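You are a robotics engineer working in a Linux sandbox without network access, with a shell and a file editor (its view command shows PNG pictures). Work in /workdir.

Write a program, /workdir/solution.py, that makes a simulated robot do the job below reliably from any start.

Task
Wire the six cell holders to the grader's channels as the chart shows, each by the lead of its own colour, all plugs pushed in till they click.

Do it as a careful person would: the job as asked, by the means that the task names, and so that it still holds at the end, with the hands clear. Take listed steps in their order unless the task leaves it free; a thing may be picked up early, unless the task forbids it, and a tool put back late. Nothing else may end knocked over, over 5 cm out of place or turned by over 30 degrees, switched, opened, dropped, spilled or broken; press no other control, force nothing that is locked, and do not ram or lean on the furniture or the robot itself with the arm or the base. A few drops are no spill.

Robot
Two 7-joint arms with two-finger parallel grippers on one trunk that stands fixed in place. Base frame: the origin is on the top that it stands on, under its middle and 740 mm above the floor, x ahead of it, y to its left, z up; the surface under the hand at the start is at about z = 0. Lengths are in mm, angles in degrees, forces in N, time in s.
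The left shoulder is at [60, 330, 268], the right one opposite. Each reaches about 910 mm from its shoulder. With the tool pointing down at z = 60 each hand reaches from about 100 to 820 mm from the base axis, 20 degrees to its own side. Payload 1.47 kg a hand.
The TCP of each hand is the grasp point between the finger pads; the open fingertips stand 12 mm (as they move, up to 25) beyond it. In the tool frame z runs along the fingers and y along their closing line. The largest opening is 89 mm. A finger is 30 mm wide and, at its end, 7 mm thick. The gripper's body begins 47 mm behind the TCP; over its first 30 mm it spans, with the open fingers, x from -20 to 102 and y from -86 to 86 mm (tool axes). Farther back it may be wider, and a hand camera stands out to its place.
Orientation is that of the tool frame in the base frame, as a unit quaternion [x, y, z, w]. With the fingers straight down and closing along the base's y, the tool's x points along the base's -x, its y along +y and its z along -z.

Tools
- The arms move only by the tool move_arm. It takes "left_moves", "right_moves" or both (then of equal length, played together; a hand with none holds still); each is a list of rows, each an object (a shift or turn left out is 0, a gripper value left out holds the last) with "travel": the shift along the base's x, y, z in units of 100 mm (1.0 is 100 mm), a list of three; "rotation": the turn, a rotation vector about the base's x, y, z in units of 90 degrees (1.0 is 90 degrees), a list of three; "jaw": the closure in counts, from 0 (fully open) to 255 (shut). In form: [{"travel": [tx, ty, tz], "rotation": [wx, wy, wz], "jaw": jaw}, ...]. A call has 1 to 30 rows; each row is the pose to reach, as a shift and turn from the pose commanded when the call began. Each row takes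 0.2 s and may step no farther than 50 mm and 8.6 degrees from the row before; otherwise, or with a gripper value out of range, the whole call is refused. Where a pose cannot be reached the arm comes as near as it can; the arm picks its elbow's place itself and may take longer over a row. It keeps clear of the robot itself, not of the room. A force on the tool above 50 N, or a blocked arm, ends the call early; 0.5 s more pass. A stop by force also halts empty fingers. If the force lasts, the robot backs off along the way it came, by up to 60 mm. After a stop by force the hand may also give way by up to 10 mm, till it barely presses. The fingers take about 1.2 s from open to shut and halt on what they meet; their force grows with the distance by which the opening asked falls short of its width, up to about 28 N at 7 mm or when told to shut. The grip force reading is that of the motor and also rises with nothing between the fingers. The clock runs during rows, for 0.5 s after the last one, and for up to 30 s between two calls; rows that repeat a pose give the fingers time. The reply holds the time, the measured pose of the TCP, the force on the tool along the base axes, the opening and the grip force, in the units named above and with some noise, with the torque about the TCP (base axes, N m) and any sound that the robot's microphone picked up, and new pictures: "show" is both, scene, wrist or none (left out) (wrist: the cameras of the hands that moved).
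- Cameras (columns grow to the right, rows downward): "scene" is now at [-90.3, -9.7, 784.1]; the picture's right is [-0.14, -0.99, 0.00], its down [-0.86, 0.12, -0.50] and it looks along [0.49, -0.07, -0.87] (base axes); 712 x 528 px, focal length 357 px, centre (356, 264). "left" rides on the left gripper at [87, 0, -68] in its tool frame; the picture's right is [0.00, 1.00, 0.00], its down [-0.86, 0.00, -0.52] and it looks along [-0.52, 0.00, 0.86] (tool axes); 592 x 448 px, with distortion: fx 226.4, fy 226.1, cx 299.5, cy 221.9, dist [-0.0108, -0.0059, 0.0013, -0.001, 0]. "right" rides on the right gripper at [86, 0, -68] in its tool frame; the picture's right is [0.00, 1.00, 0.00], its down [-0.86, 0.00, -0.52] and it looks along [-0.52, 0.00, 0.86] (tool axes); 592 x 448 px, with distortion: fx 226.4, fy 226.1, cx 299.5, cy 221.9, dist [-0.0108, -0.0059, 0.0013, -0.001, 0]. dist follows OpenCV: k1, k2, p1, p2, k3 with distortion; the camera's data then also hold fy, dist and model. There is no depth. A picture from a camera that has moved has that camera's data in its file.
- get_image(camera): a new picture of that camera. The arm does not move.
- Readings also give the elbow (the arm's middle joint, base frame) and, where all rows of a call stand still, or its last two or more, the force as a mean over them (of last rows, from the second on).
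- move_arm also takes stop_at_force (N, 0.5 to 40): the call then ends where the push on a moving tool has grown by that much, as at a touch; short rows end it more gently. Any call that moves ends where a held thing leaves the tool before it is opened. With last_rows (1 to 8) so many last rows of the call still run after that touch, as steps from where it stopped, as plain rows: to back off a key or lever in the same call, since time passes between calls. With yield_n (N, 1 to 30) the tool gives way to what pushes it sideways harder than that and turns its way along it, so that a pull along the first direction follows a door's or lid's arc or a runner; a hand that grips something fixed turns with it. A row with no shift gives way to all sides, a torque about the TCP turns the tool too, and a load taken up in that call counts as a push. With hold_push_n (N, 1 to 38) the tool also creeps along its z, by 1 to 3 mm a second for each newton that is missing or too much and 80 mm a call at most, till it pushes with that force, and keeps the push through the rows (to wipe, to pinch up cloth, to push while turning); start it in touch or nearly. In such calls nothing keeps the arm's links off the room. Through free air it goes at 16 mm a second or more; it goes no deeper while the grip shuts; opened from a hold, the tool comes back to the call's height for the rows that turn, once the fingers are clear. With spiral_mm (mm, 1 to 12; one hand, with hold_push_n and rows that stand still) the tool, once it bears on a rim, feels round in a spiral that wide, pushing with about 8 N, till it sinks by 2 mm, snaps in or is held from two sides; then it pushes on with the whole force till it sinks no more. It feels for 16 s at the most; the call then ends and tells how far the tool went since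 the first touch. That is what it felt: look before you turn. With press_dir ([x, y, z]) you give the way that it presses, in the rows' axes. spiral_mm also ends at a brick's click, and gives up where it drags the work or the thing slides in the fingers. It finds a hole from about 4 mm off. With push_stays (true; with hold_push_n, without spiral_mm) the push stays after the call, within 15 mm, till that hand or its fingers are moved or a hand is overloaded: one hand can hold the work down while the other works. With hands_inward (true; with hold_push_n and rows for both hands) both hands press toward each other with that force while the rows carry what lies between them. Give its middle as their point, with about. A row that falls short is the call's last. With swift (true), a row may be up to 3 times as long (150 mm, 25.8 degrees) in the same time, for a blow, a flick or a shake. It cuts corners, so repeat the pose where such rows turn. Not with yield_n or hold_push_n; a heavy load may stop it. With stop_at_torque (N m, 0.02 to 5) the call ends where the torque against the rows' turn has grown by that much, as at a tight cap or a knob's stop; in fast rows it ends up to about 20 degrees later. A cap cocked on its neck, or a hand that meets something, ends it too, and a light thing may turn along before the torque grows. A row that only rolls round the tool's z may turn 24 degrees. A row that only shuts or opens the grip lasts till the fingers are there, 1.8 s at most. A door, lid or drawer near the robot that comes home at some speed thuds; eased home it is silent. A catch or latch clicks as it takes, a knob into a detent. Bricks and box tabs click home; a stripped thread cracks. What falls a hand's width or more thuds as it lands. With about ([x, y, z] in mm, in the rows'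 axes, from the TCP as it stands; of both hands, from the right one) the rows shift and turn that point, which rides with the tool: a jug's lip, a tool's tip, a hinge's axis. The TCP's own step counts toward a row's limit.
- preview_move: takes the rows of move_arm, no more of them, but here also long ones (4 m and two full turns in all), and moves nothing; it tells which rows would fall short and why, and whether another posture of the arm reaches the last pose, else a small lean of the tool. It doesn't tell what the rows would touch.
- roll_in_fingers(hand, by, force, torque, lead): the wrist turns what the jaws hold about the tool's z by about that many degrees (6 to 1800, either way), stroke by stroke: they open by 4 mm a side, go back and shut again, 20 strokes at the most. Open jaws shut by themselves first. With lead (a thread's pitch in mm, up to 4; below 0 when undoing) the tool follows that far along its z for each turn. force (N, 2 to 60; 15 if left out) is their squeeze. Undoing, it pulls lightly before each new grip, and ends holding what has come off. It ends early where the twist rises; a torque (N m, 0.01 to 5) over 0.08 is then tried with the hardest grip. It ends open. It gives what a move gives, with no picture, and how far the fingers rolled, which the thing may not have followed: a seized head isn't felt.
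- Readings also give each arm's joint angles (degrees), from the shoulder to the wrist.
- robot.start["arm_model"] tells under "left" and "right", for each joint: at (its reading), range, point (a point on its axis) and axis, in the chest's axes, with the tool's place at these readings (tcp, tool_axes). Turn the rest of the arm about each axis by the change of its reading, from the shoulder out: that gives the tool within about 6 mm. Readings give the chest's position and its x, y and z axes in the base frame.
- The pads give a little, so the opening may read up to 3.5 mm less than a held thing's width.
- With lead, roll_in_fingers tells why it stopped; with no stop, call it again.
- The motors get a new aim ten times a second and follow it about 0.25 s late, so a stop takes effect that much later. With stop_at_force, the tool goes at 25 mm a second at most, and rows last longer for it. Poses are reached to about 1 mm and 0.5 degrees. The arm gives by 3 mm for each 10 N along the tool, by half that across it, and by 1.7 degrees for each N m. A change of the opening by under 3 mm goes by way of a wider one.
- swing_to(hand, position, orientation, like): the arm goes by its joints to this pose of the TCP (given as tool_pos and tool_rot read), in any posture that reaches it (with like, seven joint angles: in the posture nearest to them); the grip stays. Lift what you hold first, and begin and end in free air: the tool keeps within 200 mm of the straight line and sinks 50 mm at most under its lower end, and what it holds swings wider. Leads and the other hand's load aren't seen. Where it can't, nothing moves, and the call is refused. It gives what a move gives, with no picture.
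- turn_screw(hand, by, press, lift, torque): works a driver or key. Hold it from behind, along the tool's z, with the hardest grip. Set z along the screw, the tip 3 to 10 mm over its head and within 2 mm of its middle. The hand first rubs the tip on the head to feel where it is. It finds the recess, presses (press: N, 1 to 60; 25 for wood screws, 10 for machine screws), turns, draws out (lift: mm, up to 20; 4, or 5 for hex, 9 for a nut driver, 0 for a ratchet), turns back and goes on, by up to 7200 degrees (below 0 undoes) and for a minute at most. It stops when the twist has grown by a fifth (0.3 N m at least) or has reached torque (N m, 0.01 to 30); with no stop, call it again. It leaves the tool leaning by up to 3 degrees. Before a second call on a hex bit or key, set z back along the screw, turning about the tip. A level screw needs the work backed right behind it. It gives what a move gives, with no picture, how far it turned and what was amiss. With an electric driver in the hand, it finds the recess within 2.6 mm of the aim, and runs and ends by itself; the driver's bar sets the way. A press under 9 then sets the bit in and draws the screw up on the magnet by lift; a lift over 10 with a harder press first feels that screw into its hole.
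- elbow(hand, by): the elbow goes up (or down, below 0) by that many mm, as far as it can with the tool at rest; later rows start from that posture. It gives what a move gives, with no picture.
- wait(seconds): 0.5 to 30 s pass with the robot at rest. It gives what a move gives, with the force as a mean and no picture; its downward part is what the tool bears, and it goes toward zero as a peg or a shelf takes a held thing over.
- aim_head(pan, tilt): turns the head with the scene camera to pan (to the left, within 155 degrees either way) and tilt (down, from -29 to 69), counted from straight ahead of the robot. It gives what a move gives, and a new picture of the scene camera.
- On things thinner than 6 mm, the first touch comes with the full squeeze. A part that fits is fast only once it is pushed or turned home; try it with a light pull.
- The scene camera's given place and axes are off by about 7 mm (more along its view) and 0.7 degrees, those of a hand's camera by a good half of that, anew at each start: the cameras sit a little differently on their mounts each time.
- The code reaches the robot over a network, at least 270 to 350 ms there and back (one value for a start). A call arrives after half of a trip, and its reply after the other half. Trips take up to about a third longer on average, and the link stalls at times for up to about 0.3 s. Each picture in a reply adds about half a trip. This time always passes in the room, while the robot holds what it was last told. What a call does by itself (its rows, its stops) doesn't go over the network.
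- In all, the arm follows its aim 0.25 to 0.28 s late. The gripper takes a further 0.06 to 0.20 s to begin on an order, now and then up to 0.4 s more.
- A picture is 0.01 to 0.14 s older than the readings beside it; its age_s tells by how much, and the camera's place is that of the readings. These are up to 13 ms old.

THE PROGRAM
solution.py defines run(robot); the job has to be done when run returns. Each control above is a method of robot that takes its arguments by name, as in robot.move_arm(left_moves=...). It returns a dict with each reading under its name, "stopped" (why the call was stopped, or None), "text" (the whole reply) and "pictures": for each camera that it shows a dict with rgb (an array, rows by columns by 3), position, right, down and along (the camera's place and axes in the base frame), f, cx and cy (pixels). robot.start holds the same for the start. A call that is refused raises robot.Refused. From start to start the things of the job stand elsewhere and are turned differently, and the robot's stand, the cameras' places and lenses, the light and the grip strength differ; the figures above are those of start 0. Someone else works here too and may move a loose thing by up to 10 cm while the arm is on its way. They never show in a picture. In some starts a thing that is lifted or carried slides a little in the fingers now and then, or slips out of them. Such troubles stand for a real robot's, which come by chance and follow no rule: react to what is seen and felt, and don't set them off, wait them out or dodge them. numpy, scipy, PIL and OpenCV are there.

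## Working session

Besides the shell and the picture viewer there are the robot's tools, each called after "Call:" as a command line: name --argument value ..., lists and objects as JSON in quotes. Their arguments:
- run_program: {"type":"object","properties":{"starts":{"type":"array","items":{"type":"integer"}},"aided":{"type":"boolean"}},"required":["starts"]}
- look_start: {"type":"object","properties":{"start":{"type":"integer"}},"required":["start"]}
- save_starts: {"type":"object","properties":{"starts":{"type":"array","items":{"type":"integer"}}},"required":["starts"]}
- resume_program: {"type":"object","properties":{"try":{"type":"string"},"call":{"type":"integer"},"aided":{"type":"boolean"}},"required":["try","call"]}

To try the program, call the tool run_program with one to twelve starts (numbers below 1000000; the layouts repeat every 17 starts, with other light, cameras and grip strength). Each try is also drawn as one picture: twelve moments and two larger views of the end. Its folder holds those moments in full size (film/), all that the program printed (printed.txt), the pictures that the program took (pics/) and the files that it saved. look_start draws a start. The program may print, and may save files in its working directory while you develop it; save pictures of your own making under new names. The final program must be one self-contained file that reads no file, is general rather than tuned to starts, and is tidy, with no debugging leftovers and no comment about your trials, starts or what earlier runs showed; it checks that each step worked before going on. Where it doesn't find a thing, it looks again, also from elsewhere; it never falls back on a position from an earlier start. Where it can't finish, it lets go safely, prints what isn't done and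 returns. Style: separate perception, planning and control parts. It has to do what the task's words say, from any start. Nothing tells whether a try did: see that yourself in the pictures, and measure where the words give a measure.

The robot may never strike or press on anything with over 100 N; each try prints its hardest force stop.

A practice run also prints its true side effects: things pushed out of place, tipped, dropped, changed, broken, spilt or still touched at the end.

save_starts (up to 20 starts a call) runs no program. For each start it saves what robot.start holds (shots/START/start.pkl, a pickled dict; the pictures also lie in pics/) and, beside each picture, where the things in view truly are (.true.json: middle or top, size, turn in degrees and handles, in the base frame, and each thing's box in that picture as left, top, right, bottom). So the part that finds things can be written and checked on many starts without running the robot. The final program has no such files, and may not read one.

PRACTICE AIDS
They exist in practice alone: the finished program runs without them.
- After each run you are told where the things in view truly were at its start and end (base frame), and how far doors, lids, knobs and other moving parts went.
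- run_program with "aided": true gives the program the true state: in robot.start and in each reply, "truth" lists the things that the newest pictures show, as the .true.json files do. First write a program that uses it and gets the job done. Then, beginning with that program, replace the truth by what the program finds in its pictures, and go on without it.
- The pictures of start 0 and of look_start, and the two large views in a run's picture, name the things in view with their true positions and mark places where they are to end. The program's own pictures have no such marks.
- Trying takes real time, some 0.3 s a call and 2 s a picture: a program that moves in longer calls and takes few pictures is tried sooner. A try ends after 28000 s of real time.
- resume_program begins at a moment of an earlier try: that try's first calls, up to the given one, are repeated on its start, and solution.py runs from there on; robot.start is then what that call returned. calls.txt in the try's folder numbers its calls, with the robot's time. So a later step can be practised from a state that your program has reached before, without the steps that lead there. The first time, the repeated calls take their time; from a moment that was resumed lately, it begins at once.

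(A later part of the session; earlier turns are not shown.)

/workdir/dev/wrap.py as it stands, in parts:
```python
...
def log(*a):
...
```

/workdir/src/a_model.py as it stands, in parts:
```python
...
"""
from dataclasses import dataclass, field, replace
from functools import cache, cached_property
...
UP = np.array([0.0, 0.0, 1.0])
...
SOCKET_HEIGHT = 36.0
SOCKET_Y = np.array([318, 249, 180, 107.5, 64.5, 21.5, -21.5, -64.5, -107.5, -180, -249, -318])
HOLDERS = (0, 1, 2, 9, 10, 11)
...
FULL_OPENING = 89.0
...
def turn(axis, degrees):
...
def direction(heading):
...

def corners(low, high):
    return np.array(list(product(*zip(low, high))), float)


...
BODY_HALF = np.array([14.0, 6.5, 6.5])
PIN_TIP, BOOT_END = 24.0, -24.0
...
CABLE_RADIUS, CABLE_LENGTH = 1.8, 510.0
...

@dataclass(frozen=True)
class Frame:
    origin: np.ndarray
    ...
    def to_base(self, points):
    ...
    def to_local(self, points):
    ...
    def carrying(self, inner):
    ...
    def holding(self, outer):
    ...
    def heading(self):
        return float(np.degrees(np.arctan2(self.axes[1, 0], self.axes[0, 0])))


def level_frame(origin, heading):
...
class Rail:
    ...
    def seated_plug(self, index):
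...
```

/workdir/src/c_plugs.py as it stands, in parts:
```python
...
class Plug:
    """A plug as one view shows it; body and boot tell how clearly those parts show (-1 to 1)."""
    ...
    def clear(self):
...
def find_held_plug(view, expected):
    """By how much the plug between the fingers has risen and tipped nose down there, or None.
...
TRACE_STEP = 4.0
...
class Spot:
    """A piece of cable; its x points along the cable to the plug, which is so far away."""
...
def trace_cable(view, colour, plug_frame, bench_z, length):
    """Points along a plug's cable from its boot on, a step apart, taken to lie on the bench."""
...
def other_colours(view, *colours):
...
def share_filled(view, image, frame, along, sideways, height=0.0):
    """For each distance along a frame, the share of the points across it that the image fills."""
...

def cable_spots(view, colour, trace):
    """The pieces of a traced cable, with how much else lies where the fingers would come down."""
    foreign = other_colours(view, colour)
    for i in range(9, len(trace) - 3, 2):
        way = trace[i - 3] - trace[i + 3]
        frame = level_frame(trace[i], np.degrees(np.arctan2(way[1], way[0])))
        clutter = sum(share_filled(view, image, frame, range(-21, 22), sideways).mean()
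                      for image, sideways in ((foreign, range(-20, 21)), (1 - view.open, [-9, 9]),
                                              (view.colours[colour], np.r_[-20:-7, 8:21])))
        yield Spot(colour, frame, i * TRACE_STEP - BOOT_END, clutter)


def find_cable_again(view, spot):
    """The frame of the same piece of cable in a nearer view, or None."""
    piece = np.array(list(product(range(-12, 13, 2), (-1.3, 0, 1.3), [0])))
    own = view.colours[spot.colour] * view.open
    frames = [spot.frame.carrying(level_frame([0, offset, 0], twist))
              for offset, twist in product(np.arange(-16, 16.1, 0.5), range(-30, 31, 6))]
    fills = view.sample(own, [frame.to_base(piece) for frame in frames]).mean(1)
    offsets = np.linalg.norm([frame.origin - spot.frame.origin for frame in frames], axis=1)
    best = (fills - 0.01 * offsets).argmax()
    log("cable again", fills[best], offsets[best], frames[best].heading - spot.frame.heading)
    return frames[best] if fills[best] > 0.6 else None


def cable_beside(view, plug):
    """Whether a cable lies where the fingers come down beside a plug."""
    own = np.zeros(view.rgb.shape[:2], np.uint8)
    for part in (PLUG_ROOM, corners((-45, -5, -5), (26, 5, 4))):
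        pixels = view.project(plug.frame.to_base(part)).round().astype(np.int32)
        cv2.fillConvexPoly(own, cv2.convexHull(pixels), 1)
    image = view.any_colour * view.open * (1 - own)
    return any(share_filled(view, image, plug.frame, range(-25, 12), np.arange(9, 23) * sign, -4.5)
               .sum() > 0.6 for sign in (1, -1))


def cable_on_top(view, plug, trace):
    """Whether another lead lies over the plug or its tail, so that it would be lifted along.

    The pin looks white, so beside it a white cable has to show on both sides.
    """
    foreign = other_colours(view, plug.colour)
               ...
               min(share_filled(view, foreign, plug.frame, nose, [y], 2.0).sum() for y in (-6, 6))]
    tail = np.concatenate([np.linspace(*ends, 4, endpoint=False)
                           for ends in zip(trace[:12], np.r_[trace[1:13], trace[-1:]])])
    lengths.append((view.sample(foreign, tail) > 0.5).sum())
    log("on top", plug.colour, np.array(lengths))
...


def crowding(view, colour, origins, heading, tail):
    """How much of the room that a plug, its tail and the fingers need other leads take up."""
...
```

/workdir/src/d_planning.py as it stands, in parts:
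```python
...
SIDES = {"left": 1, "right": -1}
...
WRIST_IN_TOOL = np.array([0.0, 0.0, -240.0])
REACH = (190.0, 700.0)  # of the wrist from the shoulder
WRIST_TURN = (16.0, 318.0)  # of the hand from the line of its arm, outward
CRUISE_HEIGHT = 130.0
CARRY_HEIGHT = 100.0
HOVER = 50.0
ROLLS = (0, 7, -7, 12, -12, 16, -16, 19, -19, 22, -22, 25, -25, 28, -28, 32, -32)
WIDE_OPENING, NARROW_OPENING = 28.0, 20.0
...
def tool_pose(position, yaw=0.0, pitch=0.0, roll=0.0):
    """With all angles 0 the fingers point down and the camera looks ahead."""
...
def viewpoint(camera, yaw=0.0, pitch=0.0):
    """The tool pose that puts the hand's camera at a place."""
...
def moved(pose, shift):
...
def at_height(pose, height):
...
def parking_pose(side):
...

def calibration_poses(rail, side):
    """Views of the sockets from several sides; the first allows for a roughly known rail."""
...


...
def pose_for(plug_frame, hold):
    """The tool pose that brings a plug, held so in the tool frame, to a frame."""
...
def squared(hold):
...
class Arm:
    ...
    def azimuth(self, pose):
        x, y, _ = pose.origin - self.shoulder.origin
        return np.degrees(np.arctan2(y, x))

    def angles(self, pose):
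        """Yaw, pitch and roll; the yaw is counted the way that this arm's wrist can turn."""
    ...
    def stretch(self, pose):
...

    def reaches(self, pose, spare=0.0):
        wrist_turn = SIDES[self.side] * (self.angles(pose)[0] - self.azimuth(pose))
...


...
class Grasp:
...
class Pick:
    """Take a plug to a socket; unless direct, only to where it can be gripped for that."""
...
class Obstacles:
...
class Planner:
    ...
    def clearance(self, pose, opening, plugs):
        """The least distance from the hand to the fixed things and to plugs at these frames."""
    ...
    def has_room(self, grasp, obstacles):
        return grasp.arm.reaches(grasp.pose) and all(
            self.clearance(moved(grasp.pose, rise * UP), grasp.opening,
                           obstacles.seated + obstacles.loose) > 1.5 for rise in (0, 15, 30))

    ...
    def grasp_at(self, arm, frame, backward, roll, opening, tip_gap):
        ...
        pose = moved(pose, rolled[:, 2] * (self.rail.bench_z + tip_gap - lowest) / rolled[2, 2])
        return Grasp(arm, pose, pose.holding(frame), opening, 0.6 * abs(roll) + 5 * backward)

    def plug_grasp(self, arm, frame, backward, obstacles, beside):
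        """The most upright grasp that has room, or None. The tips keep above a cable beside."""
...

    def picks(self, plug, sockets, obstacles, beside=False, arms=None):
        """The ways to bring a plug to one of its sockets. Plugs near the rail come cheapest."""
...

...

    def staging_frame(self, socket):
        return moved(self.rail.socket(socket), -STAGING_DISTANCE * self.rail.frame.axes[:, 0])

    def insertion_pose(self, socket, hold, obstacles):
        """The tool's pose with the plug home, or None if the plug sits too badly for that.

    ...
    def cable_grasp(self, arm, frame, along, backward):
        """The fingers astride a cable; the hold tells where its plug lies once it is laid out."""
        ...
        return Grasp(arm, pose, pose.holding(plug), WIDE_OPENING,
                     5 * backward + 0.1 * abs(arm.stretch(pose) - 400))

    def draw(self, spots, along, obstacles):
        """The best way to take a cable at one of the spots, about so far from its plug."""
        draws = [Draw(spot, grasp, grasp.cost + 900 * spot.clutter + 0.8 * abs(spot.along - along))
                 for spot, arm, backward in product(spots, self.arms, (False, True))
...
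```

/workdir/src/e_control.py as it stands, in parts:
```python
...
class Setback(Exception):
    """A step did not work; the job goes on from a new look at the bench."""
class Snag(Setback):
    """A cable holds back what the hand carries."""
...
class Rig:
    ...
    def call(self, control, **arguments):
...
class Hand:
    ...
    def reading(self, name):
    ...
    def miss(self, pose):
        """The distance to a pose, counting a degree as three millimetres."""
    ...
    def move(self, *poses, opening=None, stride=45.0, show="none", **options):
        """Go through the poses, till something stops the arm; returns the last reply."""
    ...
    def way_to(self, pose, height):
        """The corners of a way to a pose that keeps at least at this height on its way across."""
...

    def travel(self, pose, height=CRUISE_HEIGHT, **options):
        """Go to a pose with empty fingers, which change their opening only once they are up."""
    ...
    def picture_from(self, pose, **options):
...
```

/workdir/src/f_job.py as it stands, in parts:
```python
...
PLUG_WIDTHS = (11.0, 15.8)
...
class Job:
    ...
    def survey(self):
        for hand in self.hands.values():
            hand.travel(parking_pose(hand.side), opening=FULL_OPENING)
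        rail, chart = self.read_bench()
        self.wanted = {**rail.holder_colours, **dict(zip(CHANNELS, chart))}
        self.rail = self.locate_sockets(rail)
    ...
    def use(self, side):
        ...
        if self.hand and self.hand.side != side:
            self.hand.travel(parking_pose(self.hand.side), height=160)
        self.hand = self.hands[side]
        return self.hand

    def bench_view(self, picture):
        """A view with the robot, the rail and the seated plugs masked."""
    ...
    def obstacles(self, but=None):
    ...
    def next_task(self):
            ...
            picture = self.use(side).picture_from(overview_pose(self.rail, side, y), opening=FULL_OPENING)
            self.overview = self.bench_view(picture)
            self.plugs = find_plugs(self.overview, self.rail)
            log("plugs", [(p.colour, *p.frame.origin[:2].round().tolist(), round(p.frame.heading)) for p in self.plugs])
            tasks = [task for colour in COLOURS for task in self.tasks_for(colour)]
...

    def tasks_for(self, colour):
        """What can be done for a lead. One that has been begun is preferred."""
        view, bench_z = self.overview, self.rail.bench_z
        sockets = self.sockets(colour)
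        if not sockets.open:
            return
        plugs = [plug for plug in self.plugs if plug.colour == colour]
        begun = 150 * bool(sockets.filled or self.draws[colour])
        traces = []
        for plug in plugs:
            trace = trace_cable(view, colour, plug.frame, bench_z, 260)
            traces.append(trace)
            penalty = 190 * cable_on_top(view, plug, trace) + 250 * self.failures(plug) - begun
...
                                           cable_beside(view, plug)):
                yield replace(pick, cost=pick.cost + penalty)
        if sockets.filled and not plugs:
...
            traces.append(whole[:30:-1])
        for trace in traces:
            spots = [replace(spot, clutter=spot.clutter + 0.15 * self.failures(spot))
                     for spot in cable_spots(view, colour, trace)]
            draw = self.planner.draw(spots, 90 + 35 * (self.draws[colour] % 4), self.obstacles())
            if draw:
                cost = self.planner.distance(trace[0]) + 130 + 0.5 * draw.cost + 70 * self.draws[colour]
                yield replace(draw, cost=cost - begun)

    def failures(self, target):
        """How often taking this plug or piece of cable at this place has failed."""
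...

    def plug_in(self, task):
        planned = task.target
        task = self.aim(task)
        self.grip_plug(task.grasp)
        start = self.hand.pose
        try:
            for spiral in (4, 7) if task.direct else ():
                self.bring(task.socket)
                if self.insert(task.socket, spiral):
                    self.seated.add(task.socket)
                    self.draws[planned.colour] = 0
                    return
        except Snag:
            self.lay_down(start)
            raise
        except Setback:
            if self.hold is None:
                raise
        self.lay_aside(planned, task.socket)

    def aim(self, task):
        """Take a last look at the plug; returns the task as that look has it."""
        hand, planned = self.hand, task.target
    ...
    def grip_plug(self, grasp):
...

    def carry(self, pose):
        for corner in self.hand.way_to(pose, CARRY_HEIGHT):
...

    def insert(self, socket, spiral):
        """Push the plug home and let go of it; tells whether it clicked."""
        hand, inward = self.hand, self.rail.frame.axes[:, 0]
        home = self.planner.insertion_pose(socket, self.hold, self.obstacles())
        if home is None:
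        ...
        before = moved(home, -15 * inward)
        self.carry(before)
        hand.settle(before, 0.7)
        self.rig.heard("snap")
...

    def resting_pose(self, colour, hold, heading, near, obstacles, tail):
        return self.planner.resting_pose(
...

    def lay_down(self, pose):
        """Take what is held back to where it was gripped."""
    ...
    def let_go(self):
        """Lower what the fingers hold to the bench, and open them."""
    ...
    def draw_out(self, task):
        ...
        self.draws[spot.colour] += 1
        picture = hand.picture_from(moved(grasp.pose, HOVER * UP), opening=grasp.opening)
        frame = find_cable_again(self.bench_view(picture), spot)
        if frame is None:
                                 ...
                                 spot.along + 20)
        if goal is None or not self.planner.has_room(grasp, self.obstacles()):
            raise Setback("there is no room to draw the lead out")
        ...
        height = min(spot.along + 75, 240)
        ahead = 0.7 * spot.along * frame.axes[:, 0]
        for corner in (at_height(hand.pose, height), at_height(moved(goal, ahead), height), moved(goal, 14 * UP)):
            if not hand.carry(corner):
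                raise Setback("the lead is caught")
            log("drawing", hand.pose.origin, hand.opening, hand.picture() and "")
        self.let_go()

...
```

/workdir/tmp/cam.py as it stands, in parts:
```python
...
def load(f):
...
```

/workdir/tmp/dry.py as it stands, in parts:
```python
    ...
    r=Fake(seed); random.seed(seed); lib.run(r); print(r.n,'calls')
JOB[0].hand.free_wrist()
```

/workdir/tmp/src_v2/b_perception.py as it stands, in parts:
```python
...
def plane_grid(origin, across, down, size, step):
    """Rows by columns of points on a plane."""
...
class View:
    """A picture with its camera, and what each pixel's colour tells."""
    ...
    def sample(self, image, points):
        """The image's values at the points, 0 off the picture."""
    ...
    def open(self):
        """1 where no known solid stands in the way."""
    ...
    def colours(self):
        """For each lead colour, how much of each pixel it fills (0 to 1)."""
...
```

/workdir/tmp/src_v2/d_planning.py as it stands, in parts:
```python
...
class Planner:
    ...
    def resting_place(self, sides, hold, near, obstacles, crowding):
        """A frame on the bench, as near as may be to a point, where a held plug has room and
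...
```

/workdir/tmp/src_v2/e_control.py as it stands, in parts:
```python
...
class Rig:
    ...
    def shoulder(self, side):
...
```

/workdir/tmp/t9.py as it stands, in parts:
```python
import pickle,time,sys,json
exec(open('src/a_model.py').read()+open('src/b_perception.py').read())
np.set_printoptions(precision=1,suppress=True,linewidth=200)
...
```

View /workdir/tmp/a.png

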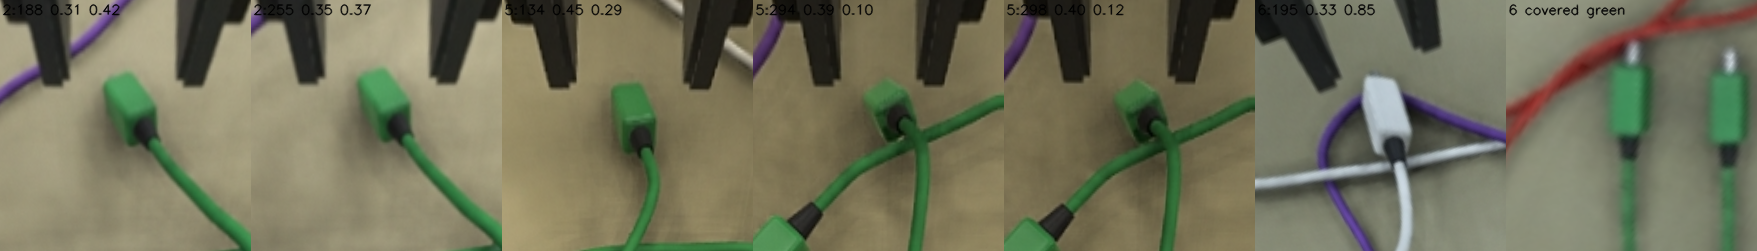

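```bash
cd /workdir && rm -rf tmp/src_v3 && cp -r src tmp/src_v3 && python - <<'E'
def sub(f,a,b):
    s=open(f).read(); assert s.count(a)==1,(f,a,s.count(a)); open(f,'w').write(s.replace(a,b))
def cut(f,a,b,new):
    s=open(f).read(); i=s.index(a); j=s.index(b,i) if b else len(s); open(f,'w').write(s[:i]+new+s[j:])
f='src/a_model.py'
sub(f,'''def corners(low, high):''','''def heading_of(way):
    return float(np.degrees(np.arctan2(way[1], way[0])))


def corners(low, high):''')
sub(f,"return float(np.degrees(np.arctan2(self.axes[1, 0], self.axes[0, 0])))","return heading_of(self.axes[:, 0])")

f='src/c_plugs.py'
sub(f,'''        way = trace[i - 3] - trace[i + 3]
        frame = level_frame(trace[i], np.degrees(np.arctan2(way[1], way[0])))
        clutter = sum(share_filled(view, image, frame, range(-21, 22), sideways).mean()
                      for image, sideways in ((foreign, range(-20, 21)), (1 - view.open, [-9, 9]),
                                              (view.colours[colour], np.r_[-20:-7, 8:21])))
        yield Spot(colour, frame, i * TRACE_STEP - BOOT_END, clutter)
''','''        frame = level_frame(trace[i], heading_of(trace[i - 3] - trace[i + 3]))
        if share_filled(view, view.colours[colour], frame, range(-8, 9), [0]).mean() > 0.5:
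            yield Spot(colour, frame, i * TRACE_STEP - BOOT_END, clutter_at(view, colour, frame))
''')
sub(f,'''    """The pieces of a traced cable, with how much else lies where the fingers would come down."""
    foreign = other_colours(view, colour)
''','''    """The pieces of a traced cable that show plainly."""
''')
sub(f,'''def cable_spots(view''','''def clutter_at(view, colour, frame):
    """How much else lies where fingers would come down astride a cable; a crossing is about 1."""
    astride, beside = range(-19, 20), np.r_[-19:-6, 7:20]
    own = view.colours[colour]
    return sum(share_filled(view, image, frame, range(-20, 21), sideways).sum() / 3.5
               for image, sideways in ((view.any_colour - own, astride), (own, beside),
                                       (1 - view.open, astride)))


def cable_spots(view''')
cut(f,"def find_cable_again","def cable_beside",'''def find_cable_again(view, spot):
    """The clearest piece of the same cable near a spot in a view from above, or None."""
    piece = np.array(list(product(range(-12, 13, 2), (-1.0, 0, 1.0), [0])))
    own = view.colours[spot.colour] * view.open
    found = []
    for shift in range(-20, 21, 10):
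        ways = np.array(list(product(np.arange(-24, 24.1, 0.75), range(-42, 43, 6))))
        frames = [spot.frame.carrying(level_frame([shift, offset, 0], twist)) for offset, twist in ways]
        fills = view.sample(own, [frame.to_base(piece) for frame in frames]).mean(1)
        best = (fills - 0.008 * np.abs(ways[:, 0])).argmax()
        if fills[best] > 0.7:
            found.append(Spot(spot.colour, frames[best], spot.along - shift,
                              clutter_at(view, spot.colour, frames[best])))
    log("cable again", [(round(other.clutter, 2), spot.frame.to_local(other.frame.origin)[:2]) for other in found])
    return min(found, default=None,
               key=lambda other: other.clutter + 0.004 * abs(other.along - spot.along))


''')
sub(f,'''    tail = np.concatenate([np.linspace(*ends, 4, endpoint=False)
                           for ends in zip(trace[:12], np.r_[trace[1:13], trace[-1:]])])
''','''    tail = np.concatenate([np.linspace(*ends, 4, endpoint=False)
                           for ends in zip(trace[:5], np.r_[trace[1:6], trace[-1:]])])
''')
cut(f,"def crowding",None,'''def crowding(view, frames, tail, but=None):
    """For plugs at these frames, the share of the room that they, their tails and the fingers
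    need which is taken up. What is out of sight counts a little."""
    zone = plane_grid([45, 33, -4], [0, -1, 0], [-1, 0, 0], (66, 45 + tail), 3.0).reshape(-1, 3)
    taken = cv2.blur(other_colours(view, but) - 0.06 * view.open, (3, 3))
    return 0.06 + view.sample(taken, [frame.to_base(zone) for frame in frames]).mean(1)
''')

f='src/d_planning.py'
sub(f,"REACH = (190.0, 700.0)  # of the wrist from the shoulder\n","REACH = 700.0  # of the wrist from the shoulder\nNEAREST = 205.0  # of the TCP to the axis of its arm's foot\n")
sub(f,"HOVER = 50.0\n","PEEL_HEIGHT = 300.0\nHANG_HEIGHT = 610.0  # at which a lead hangs clear from the plug in the fingers\nHOVER = 50.0\n")
sub(f,'''        x, y, _ = pose.origin - self.shoulder.origin
        return np.degrees(np.arctan2(y, x))
''','''        return heading_of(pose.origin - self.shoulder.origin)

    def radius(self, pose):
        return np.linalg.norm((pose.origin - self.shoulder.origin)[:2])
''')
cut(f,"    def reaches(self, pose","@dataclass\nclass Grasp",'''    def wrist_turn(self, pose):
        return SIDES[self.side] * (self.angles(pose)[0] - self.azimuth(pose))

    def reaches(self, pose, spare=0.0):
        return (self.radius(pose) > NEAREST + spare and self.stretch(pose) < REACH - spare
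                and WRIST_TURN[0] < self.wrist_turn(pose) < WRIST_TURN[1])

    def reaching(self, point, yaw):
        """A pose at a point, as near to upright with this yaw as the arm allows; or None."""
        sign, azimuth = SIDES[self.side], heading_of(point - self.shoulder.origin)
        wrist_turn = np.clip(sign * (yaw - azimuth), WRIST_TURN[0] + 20, WRIST_TURN[1] - 20)
        upright = tool_pose(point, azimuth + sign * wrist_turn)
        for tilt in range(0, 46, 5):
            lean = Rotation.from_rotvec(tilt * direction(azimuth - 90), degrees=True)
            pose = Frame(upright.origin, lean.as_matrix() @ upright.axes)
            if self.stretch(pose) < REACH - 40:
                return pose if self.radius(pose) > NEAREST else None
        return None

    def posture(self, pose):
        """Rough joint angles that hold a pose with the elbow up and a little outward."""
        inward = -SIDES[self.side] * self.azimuth(pose)
        return [inward + 25.0, -30.0, -25.0, 130.0, -10.0, 80.0, self.wrist_turn(pose) - 180.0]


''')
sub(f,'''        return grasp.arm.reaches(grasp.pose) and all(
''','''        apart = min(arm.radius(grasp.pose) for arm in self.arms)
        return grasp.arm.reaches(grasp.pose) and apart > 0.7 * NEAREST and all(
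''')
cut(f,"    def picks(self","    def staging_frame",'''    def awkwardness(self, arm, pose):
        """A cost for being stretched out or near the foot of either arm."""
        apart = min(arm.radius(pose) for arm in self.arms)
        return 0.3 * max(arm.stretch(pose) - 600, 0) + 0.6 * max(NEAREST + 40 - apart, 0)

    def picks(self, plug, sockets, obstacles, beside=False, arms=None):
        """The ways to bring a plug to one of these sockets; both arms reach the channels."""
        for arm, backward in product(arms or self.arms, (False, True)):
            grasp = self.plug_grasp(arm, plug.frame, backward, obstacles, beside)
            for socket in sockets if grasp else ():
                pose = pose_for(self.rail.seated_plug(socket), grasp.hold)
                swing = abs(arm.angles(pose)[0] - arm.angles(grasp.pose)[0])
                direct = arm.reaches(pose)
                cost = (grasp.cost + 15 * beside + 100 * (not direct) + 30 * (socket in HOLDERS)
                        + self.awkwardness(arm, pose) + self.awkwardness(arm, grasp.pose))
                if swing < 200 or len(sockets) > 1:
                    yield Pick(plug, grasp, socket, direct, cost)

    def goes_straight(self, frame, sockets, obstacles):
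        """Whether a plug at this frame could be gripped well for one of these sockets."""
        return any(pick.direct and pick.grasp.opening == WIDE_OPENING
                   for pick in self.picks(Plug("", frame, 1, 1, 1), sockets, obstacles))

''')
sub(f,"return Grasp(arm, pose, pose.holding(frame), opening, 0.6 * abs(roll) + 5 * backward)","return Grasp(arm, pose, pose.holding(frame), opening, 3 * abs(roll) + 5 * backward)")
sub(f,'''    def insertion_pose(self''','''    def staging_pose(self, socket, hold):
        return at_height(pose_for(self.staging_frame(socket), squared(hold)), CARRY_HEIGHT)

    def insertion_pose(self''')
sub(f,'''                     5 * backward + 0.1 * abs(arm.stretch(pose) - 400))''','''                     5 * backward + self.awkwardness(arm, pose))''')
sub(f,"900 * spot.clutter + 0.8 * abs(spot.along - along)","500 * spot.clutter + 0.6 * abs(spot.along - along)")
cut(f,"    def resting_pose",None,'''    def resting_pose(self, arm, hold, near, sockets, obstacles, crowding):
        """The tool pose that lays a held plug on a free place of the bench, not far from where
        it is now, from where it can go straight to one of its sockets; None if there is none."""
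        frames = [self.rail.frame.carrying(level_frame([-distance, y, BODY_HALF[2] - SOCKET_HEIGHT], heading))
                  for distance, y, heading in product(range(90, 311, 20), range(-480, 481, 20),
                                                      range(0, 360, 45))]
        origins = np.array([frame.origin for frame in frames])
        hands = np.array([pose_for(frame, hold).origin for frame in frames])
        costs = np.linalg.norm((hands - near.origin)[:, :2], axis=1) + 6000 * crowding(frames)
        for index in sockets.filled:
            span = np.linalg.norm(origins - self.rail.socket(index).origin, axis=1)
            costs += 4 * np.maximum(span - 0.8 * CABLE_LENGTH, 0)
        for index in np.argsort(costs)[:500]:
            pose = pose_for(frames[index], hold)
            if (arm.reaches(pose, spare=20) and self.awkwardness(arm, pose) < 25
                    and abs(arm.angles(pose)[0] - arm.angles(near)[0]) < 150
                    and self.clearance(pose, WIDE_OPENING, obstacles.seated + obstacles.loose) > 8
                    and self.goes_straight(frames[index], sockets.open, obstacles)):
                return pose
        return None

    # ---- whole leads ----

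    def hanging_pose(self, arm, pose):
        """Where a plug that was gripped at this pose is held for its lead to hang clear."""
        x, y, _ = pose.origin
        return arm.reaching(np.array([max(x, 290), y, HANG_HEIGHT]), arm.angles(pose)[0])

    def laying_way(self, arm, hold, socket, last_socket, obstacles, crowding):
        """The way on which a hanging lead is laid out toward a socket, so that its lower plug
        comes to lie in the open; None if there is none."""
        staging = self.staging_pose(socket, hold)
        yaw = arm.angles(staging)[0]
        start = self.rail.socket(socket).to_base([-80, 0, BODY_HALF[2] - SOCKET_HEIGHT])
        ways = np.array(list(product(range(260, 441, 20), range(90, 271, 3))))
        frames = [level_frame(start + span * direction(heading), heading)
                  for span, heading in ways + [0, self.rail.frame.heading]]
        outward = np.sign(SOCKET_Y[last_socket] - SOCKET_Y[socket])
        costs = (6000 * crowding(frames) + 0.8 * (440 - ways[:, 0])
                 + 0.4 * np.abs(180 - 85 * outward - ways[:, 1]))
        for index in np.argsort(costs):
            frame = frames[index]
            poses = [self.dangling(arm, hold, frame.to_base([ahead, 0, height]), yaw)
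                     for ahead, height in ((40, HANG_HEIGHT), (40, HANG_HEIGHT - 90),
                                           (-90, HANG_HEIGHT - 190))]
            if (all(poses) and frame.origin[0] > 150
                    and self.goes_straight(frame, [last_socket], obstacles)):
                log("landing", frame.origin, frame.heading, ways[index], costs[index])
                return poses + [staging]
        return None

    def dangling(self, arm, hold, point, yaw):
        """The tool pose at which the cable of a held plug hangs down from a point."""
        pose = arm.reaching(point, yaw)
        return pose and arm.reaching(2 * point - at_height(
            pose.carrying(Frame(hold.to_base([-50, 0, 0]), hold.axes)), point[2]).origin, yaw)

    def folding_way(self, arm, hold, pose, first_socket, socket):
        """The way on which a lead's second plug goes before its socket: up, so that the cable
        comes off the bench, and along the rail past the socket, so that the slack stays there."""
        staging = self.staging_pose(socket, hold)
        yaw = arm.angles(staging)[0]
        anchor = self.rail.socket(first_socket)
        outward = np.sign(SOCKET_Y[socket] - SOCKET_Y[first_socket])
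        if VARIANT == 0:
            return [staging]
        peak = arm.reaching(np.r_[(0.6 * pose.origin + 0.4 * anchor.origin)[:2], PEEL_HEIGHT],
                            (arm.angles(pose)[0] + yaw) / 2)
        turns = (arm.reaching(anchor.to_base([-30, outward * span, CARRY_HEIGHT - 20]), yaw)
                 for span in range(440, 240, -20))
        farthest = next(filter(None, turns), None)
        if VARIANT == 2:
            middle = (anchor.origin + self.rail.socket(socket).origin) / 2 - [20, 0, 0]
            return list(filter(None, [peak, arm.reaching(middle + 400 * UP, yaw), arm.reaching(middle + 100 * UP, yaw), staging]))
        if farthest and np.linalg.norm(farthest.origin - pose.origin) < 150:
            peak = None
        return list(filter(None, [peak, farthest, staging]))
''')

f='src/e_control.py'
cut(f,"    def travel(self","    def carry(self",'''    def rise(self, height):
        """Go up; where the robot itself is in the way, slant toward the open middle."""
        middle = np.array([330.0, 100.0 * SIDES[self.side], 0.0])
        for slant in (0.0, 0.2, 0.4):
            if self.pose.origin[2] < height - 20:
                self.move(at_height(moved(self.pose, slant * (middle - self.pose.origin)), height),
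                          stride=30)

    def travel(self, pose, height=CRUISE_HEIGHT, **options):
        """Go to a pose with empty fingers, which change their opening only once they are up."""
        for attempt in range(2):
            self.rise(height)
            if attempt:
                self.move(resting_place(self.side))
                self.straighten(tolerance=15)
            reply = self.move(*self.way_to(pose, height), **options)
            if self.miss(pose) < 8:
                return reply
        raise Setback(f"the {self.side} arm cannot get there")

    def straighten(self, tolerance=55):
        """High above the bench, bring the arm back to its usual posture if it has left that."""
        like = self.arm.posture(self.pose)
        if self.pose.origin[2] > 230 and np.abs(np.subtract(self.reading("joint angles"), like)).max() > tolerance:
            log("straighten", np.array(self.reading("joint angles")), np.array(like))
            with suppress(self.rig.robot.Refused):
                self.rig.call("swing_to", hand=self.side, position=self.reading("tool_pos"),
                              orientation=self.reading("tool_rot"), like=like)
            log("straightened", np.array(self.reading("joint angles")))

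''')
sub(f,"resting_place(self.side)","ready_pose(self.side)")
sub('src/a_model.py',"from dataclasses import","from contextlib import suppress\nfrom dataclasses import")
sub('src/d_planning.py','''def calibration_poses''','''def ready_pose(side):
    return tool_pose([290, 150 * SIDES[side], 280], 20 * SIDES[side])


def calibration_poses''')

f='src/f_job.py'
sub(f,'''            hand.travel(parking_pose(hand.side), opening=FULL_OPENING)
        rail''','''            hand.travel(parking_pose(hand.side), opening=FULL_OPENING)
            hand.straighten()
        rail''')
sub(f,'''            self.hand.travel(parking_pose(self.hand.side), height=160)
        self.hand = self.hands[side]''','''            self.hand.travel(parking_pose(self.hand.side), height=160)
            self.hand.straighten()
        self.hand = self.hands[side]''')
sub(f,'''            self.overview = self.bench_view(picture)
''','''            self.overview = self.bench_view(picture)
            self.hand.straighten()
''')
cut(f,"    def tasks_for","    def failures",'''    def tasks_for(self, colour):
        """What can be done for a lead. One that has been begun comes first, then those near
        the rail, since the slack of the finished leads will lie there."""
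        view, bench_z = self.overview, self.rail.bench_z
        sockets = self.sockets(colour)
        if not sockets.open:
            return
        plugs = [plug for plug in self.plugs if plug.colour == colour]
        traces = [trace_cable(view, colour, plug.frame, bench_z, 260) for plug in plugs]
        rank = min((self.planner.distance(plug.frame.origin) for plug in plugs), default=0)
        rank = 2 * rank - 900 * bool(sockets.filled) - 200 * bool(self.draws[colour])
        for plug, trace in zip(plugs, traces):
            penalty = 250 * cable_on_top(view, plug, trace) + 300 * self.failures(plug)
            for pick in self.planner.picks(plug, sockets.open, self.obstacles(but=plug),
                                           cable_beside(view, plug)):
                yield replace(pick, cost=rank + pick.cost + penalty)
        if sockets.filled and not plugs:
            whole = trace_cable(view, colour, self.rail.seated_plug(sockets.filled[0]), bench_z, CABLE_LENGTH)
            traces.append(whole[:30:-1])
        for trace in traces:
            spots = [replace(spot, clutter=spot.clutter + 0.5 * self.failures(spot))
                     for spot in cable_spots(view, colour, trace)]
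            draw = self.planner.draw(spots, 90 + 35 * (self.draws[colour] % 4), self.obstacles())
            if draw:
                yield replace(draw, cost=rank + 200 + 0.6 * draw.cost + 80 * self.draws[colour])

''')
cut(f,"    def plug_in","    def aim(self",'''    def plug_in(self, task):
        planned = task.target
        task = self.aim(task)
        self.grip_plug(task.grasp)
        start = self.hand.pose
        try:
            if task.direct:
                self.bring(task)
            for spiral in (4, 7) if task.direct else ():
                if self.insert(task.socket, spiral):
                    self.seated.add(task.socket)
                    self.draws[planned.colour] = 0
                    return
        except Snag:
            self.lay_down(start)
            raise
        except Setback:
            if self.hold is None:
                raise
        self.lay_aside(planned)

''')
cut(f,"    def carry(self","    def insert(self",'''    def carry(self, *poses):
        for pose in poses:
            arrived = self.hand.carry(pose)
            if self.hand.opening < PLUG_WIDTHS[0]:
                self.hold = None
                raise Setback("the plug slipped out")
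            if not arrived:
                raise Snag("the lead is caught")

    def carry_over(self, pose):
        self.carry(*self.hand.way_to(pose, CARRY_HEIGHT))

    def bring(self, task):
        """Carry the plug before its socket."""
        hand, sockets = self.hand, self.sockets(task.target.colour)
        self.carry(at_height(hand.pose, CARRY_HEIGHT))
        if sockets.filled:
            self.carry(*self.planner.folding_way(hand.arm, self.hold, hand.pose, sockets.filled[0], task.socket))
        else:
            self.lay_out(task, next(index for index in sockets.open if index != task.socket))

    def lay_out(self, task, last_socket):
        """Lift the whole lead out from among the others, and lay it down on top of them."""
        hand = self.hand
        top = self.planner.hanging_pose(hand.arm, hand.pose)
        if top is None:
            return
        self.carry(top)
        view = self.bench_view(hand.picture())
        log("aloft", hand.pose.origin, hand.arm.angles(hand.pose), np.array(hand.reading("joint angles")))
        self.rig.call("get_image", camera="scene")
        way = self.planner.laying_way(
            hand.arm, self.hold, task.socket, last_socket, Obstacles(self.obstacles().seated, []),
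            lambda frames: crowding(view, frames, 60, but=task.target.colour))
        if way:
            hand.move(*way, stride=14)
            log("laid", hand.miss(way[-1]))

    def check_hold(self, socket):
        """See how the plug sits in the fingers before its socket."""
        hand, level = self.hand, squared(self.hold)
        self.carry_over(self.planner.staging_pose(socket, level))
        seen = find_held_plug(View(hand.picture(), hand.mount), hand.pose.carrying(level))
        log("held", hand.opening, seen, level.origin)
        if seen is None:
            raise Setback("the plug cannot be made out between the fingers")
        rise, tip = seen
        self.hold = level.carrying(Frame(rise * UP, turn("y", tip)))

''')
sub(f,'''        home = self.planner.insertion_pose''','''        self.check_hold(socket)
        home = self.planner.insertion_pose''')
sub(f,"        self.carry(before)\n","        self.carry_over(before)\n")
cut(f,"    def resting_pose","    def lay_down",'''    def resting_pose(self, colour, hold, near, obstacles, tail):
        return self.planner.resting_pose(self.hand.arm, hold, near, self.sockets(colour), obstacles,
                                         lambda frames: crowding(self.overview, frames, tail, but=colour))

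    def lay_aside(self, plug):
        """Lay the held plug in the open, so that it can be gripped anew."""
        pose = self.resting_pose(plug.colour, squared(self.hold), self.hand.pose,
                                 self.obstacles(but=plug), 60)
        if pose is None:
            raise Setback("there is no place for the plug")
        log("lay aside", pose.origin)
        self.carry_over(moved(pose, 14 * UP))
        self.let_go()

''')
cut(f,"        picture = hand.picture_from(moved(grasp.pose, HOVER * UP), opening=grasp.opening)\n        frame","        if goal is None",'''        yaw = hand.arm.angles(grasp.pose)[0]
        picture = hand.picture_from(viewpoint(spot.frame.origin + 165 * UP, yaw), opening=grasp.opening)
        spot = find_cable_again(self.bench_view(picture), spot)
        if spot is None or spot.clutter > 0.3:
            raise Setback("the cable does not lie free there")
        grasp = self.planner.cable_grasp(hand.arm, spot.frame, spot.along, grasp.hold.axes[0, 0] > 0)
        others = Obstacles(self.obstacles().seated,
                           [plug.frame for plug in self.plugs if plug.colour != spot.colour])
        goal = self.resting_pose(spot.colour, grasp.hold, grasp.pose, others, spot.along + 20)
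''')
sub(f,"        ahead = 0.7 * spot.along * frame.axes[:, 0]\n","        ahead = goal.to_base(grasp.hold.origin) - goal.origin\n")
sub(f,'''            log("drawing", hand.pose.origin, hand.opening, hand.picture() and "")\n''','')
E
cat > dev/exp3.py <<'E'

DEV_ROUNDS = 18
VARIANT = 0
def dev_run(robot):
    global VARIANT
    key = round(float(np.sum(robot.start['left_joint angles']) + np.sum(robot.start['right_joint angles'])), 1)
    VARIANT = _VARIANTS.get(key, 1)
    log('VARIANT', VARIANT, key)
    _plain_run(robot)
_plain_run = run
E
python - <<'E'
import pickle,numpy as np
v={}
for i in range(17):
    s=pickle.load(open('/workdir/shots/%d/start.pkl'%i,'rb'))
    v[round(float(np.sum(s['left_joint angles'])+np.sum(s['right_joint angles'])),1)]=i%3
print(len(v)); open('/workdir/dev/exp3.py','a').write('_VARIANTS = %r\n'%v)
for i in (0,1,2,4): 
    s,c=pickle.load(open('/workdir/runs/015_start%d/log.pkl'%i,'rb')); print(round(float(np.sum(s['left_joint angles'])+np.sum(s['right_joint angles'])),1), list(v)[i])
E
sed -i 's/^JOB\[0\].hand.free_wrist()//; s/^lib.find_cable_again=.*/lib.find_cable_again=lambda v,s:s; lib.VARIANT=1/; s/^    def elbow.*/    def swing_to(s,**k): json.dumps(k); return s.rep()\n    def get_image(s,camera): return s.rep()/' tmp/dry.py; time V=1 python tmp/dry.py 1 | grep -v -e 'on top' -e '^plugs' -e straighten| cut -c1-150 | head -70
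```

```text
16
132.9 132.9
128.5 128.5
140.0 140.0
115.9 115.9
scene (array([445.4, -55.1,  36.8]), 0.007989539726924793, ['red', 'white', 'blue', 'yellow', 'green', 'purple']) ['white', 'red', 'yellow', 'blue', '
calibrated [445.4 -55.1  36.8] 0.007989539726924793 {'left': array([-2.2, -0.4,  3.9, -0.5, -0.1,  0.1]), 'right': array([ -0.8,  -2.5, -10.1,  -0.1, 
task Pick yellow [ 376.  -139.6    7.3] 86.99999999999999 left [87. -0.  0.] 5 True cost 72.61492673308805
close look [ 376.  -139.6    7.3] 86.99999999999999 0.9621555209159851 0.21171697974205017 beside True covered True
SETBACK a cable lies on the plug
task Pick yellow [ 416.6 -142.3    7.3] 83.99999999999999 left [ 84.  -0. -22.] 5 True cost 138.61492673308805
close look [ 416.6 -142.3    7.3] 83.99999999999999 0.8550390005111694 0.24868030846118927 beside False covered True
SETBACK a cable lies on the plug
task Pick red [319.5 -46.8   7.3] -105.00000000000001 left [255.  -0.   0.] 4 True cost 190.27933282680488
close look [319.5 -46.8   7.3] -105.00000000000001 0.9611793160438538 0.5969526767730713 beside False covered False
close look [319.5 -46.8   7.3] -105.00000000000001 0.9611793160438538 0.5969526767730713 beside False covered False
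gripped 13.0 [0. 0. 0.] [ 6.5  0.  19.5]
aloft [321.2 -40.5 610. ] [ 71.  -18.7 -23.9] [  61.8  -30.6  -24.4  125.1  -12.2   83.3 -138.1]
landing [365.5 349.4   7.3] 90.00798953972692 [340  90] 82.01358985900879
laid 8.551157276339042e-14
held 13.0 (0.0, 2.0) [ 6.5  0.  19.5]
pushed [-1. -0.  0.] ['a snap'] 13.0
task Pick red [357.8 -56.    7.3] -105.00000000000001 left [75. -0.  0.] 0 True cost -674.7206671731951
close look [357.8 -56.    7.3] -105.00000000000001 0.9720946550369263 0.5009450912475586 beside False covered True
SETBACK a cable lies on the plug
task Pick red [319.5 -46.8   7.3] -105.00000000000001 left [75. -0.  0.] 0 True cost -424.7206671731951
close look [319.5 -46.8   7.3] -105.00000000000001 0.9611793160438538 0.5969526767730713 beside False covered False
gripped 13.0 [0. 0. 0.] [ 6.5  0.  19.5]
pull [0, 0, 3]
SETBACK the lead is caught
task Pick red [319.5 -46.8   7.3] -105.00000000000001 left [75. -0.  0.] 0 True cost -374.7206671731951
close look [319.5 -46.8   7.3] -105.00000000000001 0.9611793160438538 0.5969526767730713 beside False covered False
gripped 13.0 [0. 0. 0.] [ 6.5  0.  19.5]
held 13.0 (0.0, 2.0) [ 6.5  0.  19.5]
pushed [-1. -0.  0.] ['a ', 'a snap'] 13.0
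task Pick white [ 302.4 -219.2    7.3] 81.0 right [-279.   -0.    0.] 3 True cost 207.154634420463
close look [ 302.4 -219.2    7.3] 81.0 0.9628370404243469 0.36660832166671753 beside True covered False
close look [ 302.4 -219.2    7.3] 81.0 0.9628370404243469 0.36660832166671753 beside True covered False
gripped 13.0 [0. 0. 0.] [ 6.5  0.  22.4]
aloft [ 301.4 -225.6  610. ] [-99.  -0.   0.] [  64.8  -28.3  -25.1  115.3  -11.6   90.6 -137.7]
landing [ 274.1 -378.     7.3] -101.99201046027312 [440 258] 65.2
laid 4.5496934130773415e-14
held 13.0 (0.0, 2.0) [ 6.5  0.  22.4]
pushed [-1. -0.  0.] ['a ', 'a ', 'a pop', 'a snap'] 13.0
task Pick white [ 341.8 -226.5    7.3] 81.0 left [81. -0.  0.] 1 True cost -654.098496098495
close look [ 341.8 -226.5    7.3] 81.0 0.9675824046134949 0.2647075057029724 beside False covered True
SETBACK a cable lies on the plug
task Pick white [ 302.4 -219.2    7.3] 81.0 left [81. -0.  0.] 1 True cost -661.0876950241948
close look [ 302.4 -219.2    7.3] 81.0 0.9628370404243469 0.36660832166671753 beside False covered False
gripped 13.0 [0. 0. 0.] [-6.5 -0.  19.5]
held 13.0 (0.0, 2.0) [-6.5 -0.  19.5]
pushed [-1. -0.  0.] ['a ', 'a ', 'a ', 'a '] 13.0
held 13.0 (0.0, 2.0) [-6.5  0.  19.5]
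pull [0, 0, 0]
pushed [-1. -0.  0.] ['a ', 'a ', 'a ', 'a ', 'a snap'] 13.0
task Pick green [311.2  39.4   7.3] -75.00000000000003 right [-75.  -0.   0.] 7 True cost 283.4248758645898
close look [311.2  39.4   7.3] -75.00000000000003 0.9418264627456665 0.7272505760192871 beside True covered True
SETBACK a cable lies on the plug
task Draw yellow [ 384.  -236.3    2.6] 122.50000000000011 right [-237.5   -0.     0. ] 108.0 None cost 264.0949267330881
cable gripped 3.0 [ 0.   0.  -0.5] [1.0, -0.4, -0.8] goal [ 244.1 -143.8   25.4] [175.4 -75.1   7.3]
drew
task Draw yellow [ 388.6 -242.9    2.6] 126.66407595040171 right [-233.3   -0.     0. ] 116.0 None cost 140.85492673308806
cable gripped 3.0 [ 0.   0.  -0.5] [1.0, -0.4, -0.8] goal [ 249.2 -128.9   25.4] [175.4 -55.1   7.3]
pull [0, 0, 3]
SETBACK the lead is caught
task Draw yellow [ 414.4 -260.2    2.6] 172.82198153382953 right [-187.2   -0.     0. ] 148.0 None cost 334.0228388210001
SETBACK the cable does not lie free there
task Pick yellow [ 416.6 -142.3    7.3] 83.99999999999999 left [ 84.  -0. -22.] 5 True cost 238.61492673308805
close look [ 416.6 -142.3    7.3] 83.99999999999999 0.8550390005111694 0.24868030846118927 beside False covered False
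gripped 13.0 [0. 0. 0.] [-6.5 -0.  22.7]
held 13.0 (0.0, 2.0) [-6.5 -0.  22.7]
pull [0, 0, 3]
SETBACK the lead is caught
task Pick yellow [ 376.  -139.6    7.3] 86.99999999999999 left [87. -0.  0.] 5 True cost 172.61492673308805
close look [ 376.  -139.6    7.3] 86.99999999999999 0.9621555209159851 0.21171697974205017 beside True covered False
real	0m33.609s
user	0m29.930s
sys	0m3.827s
```

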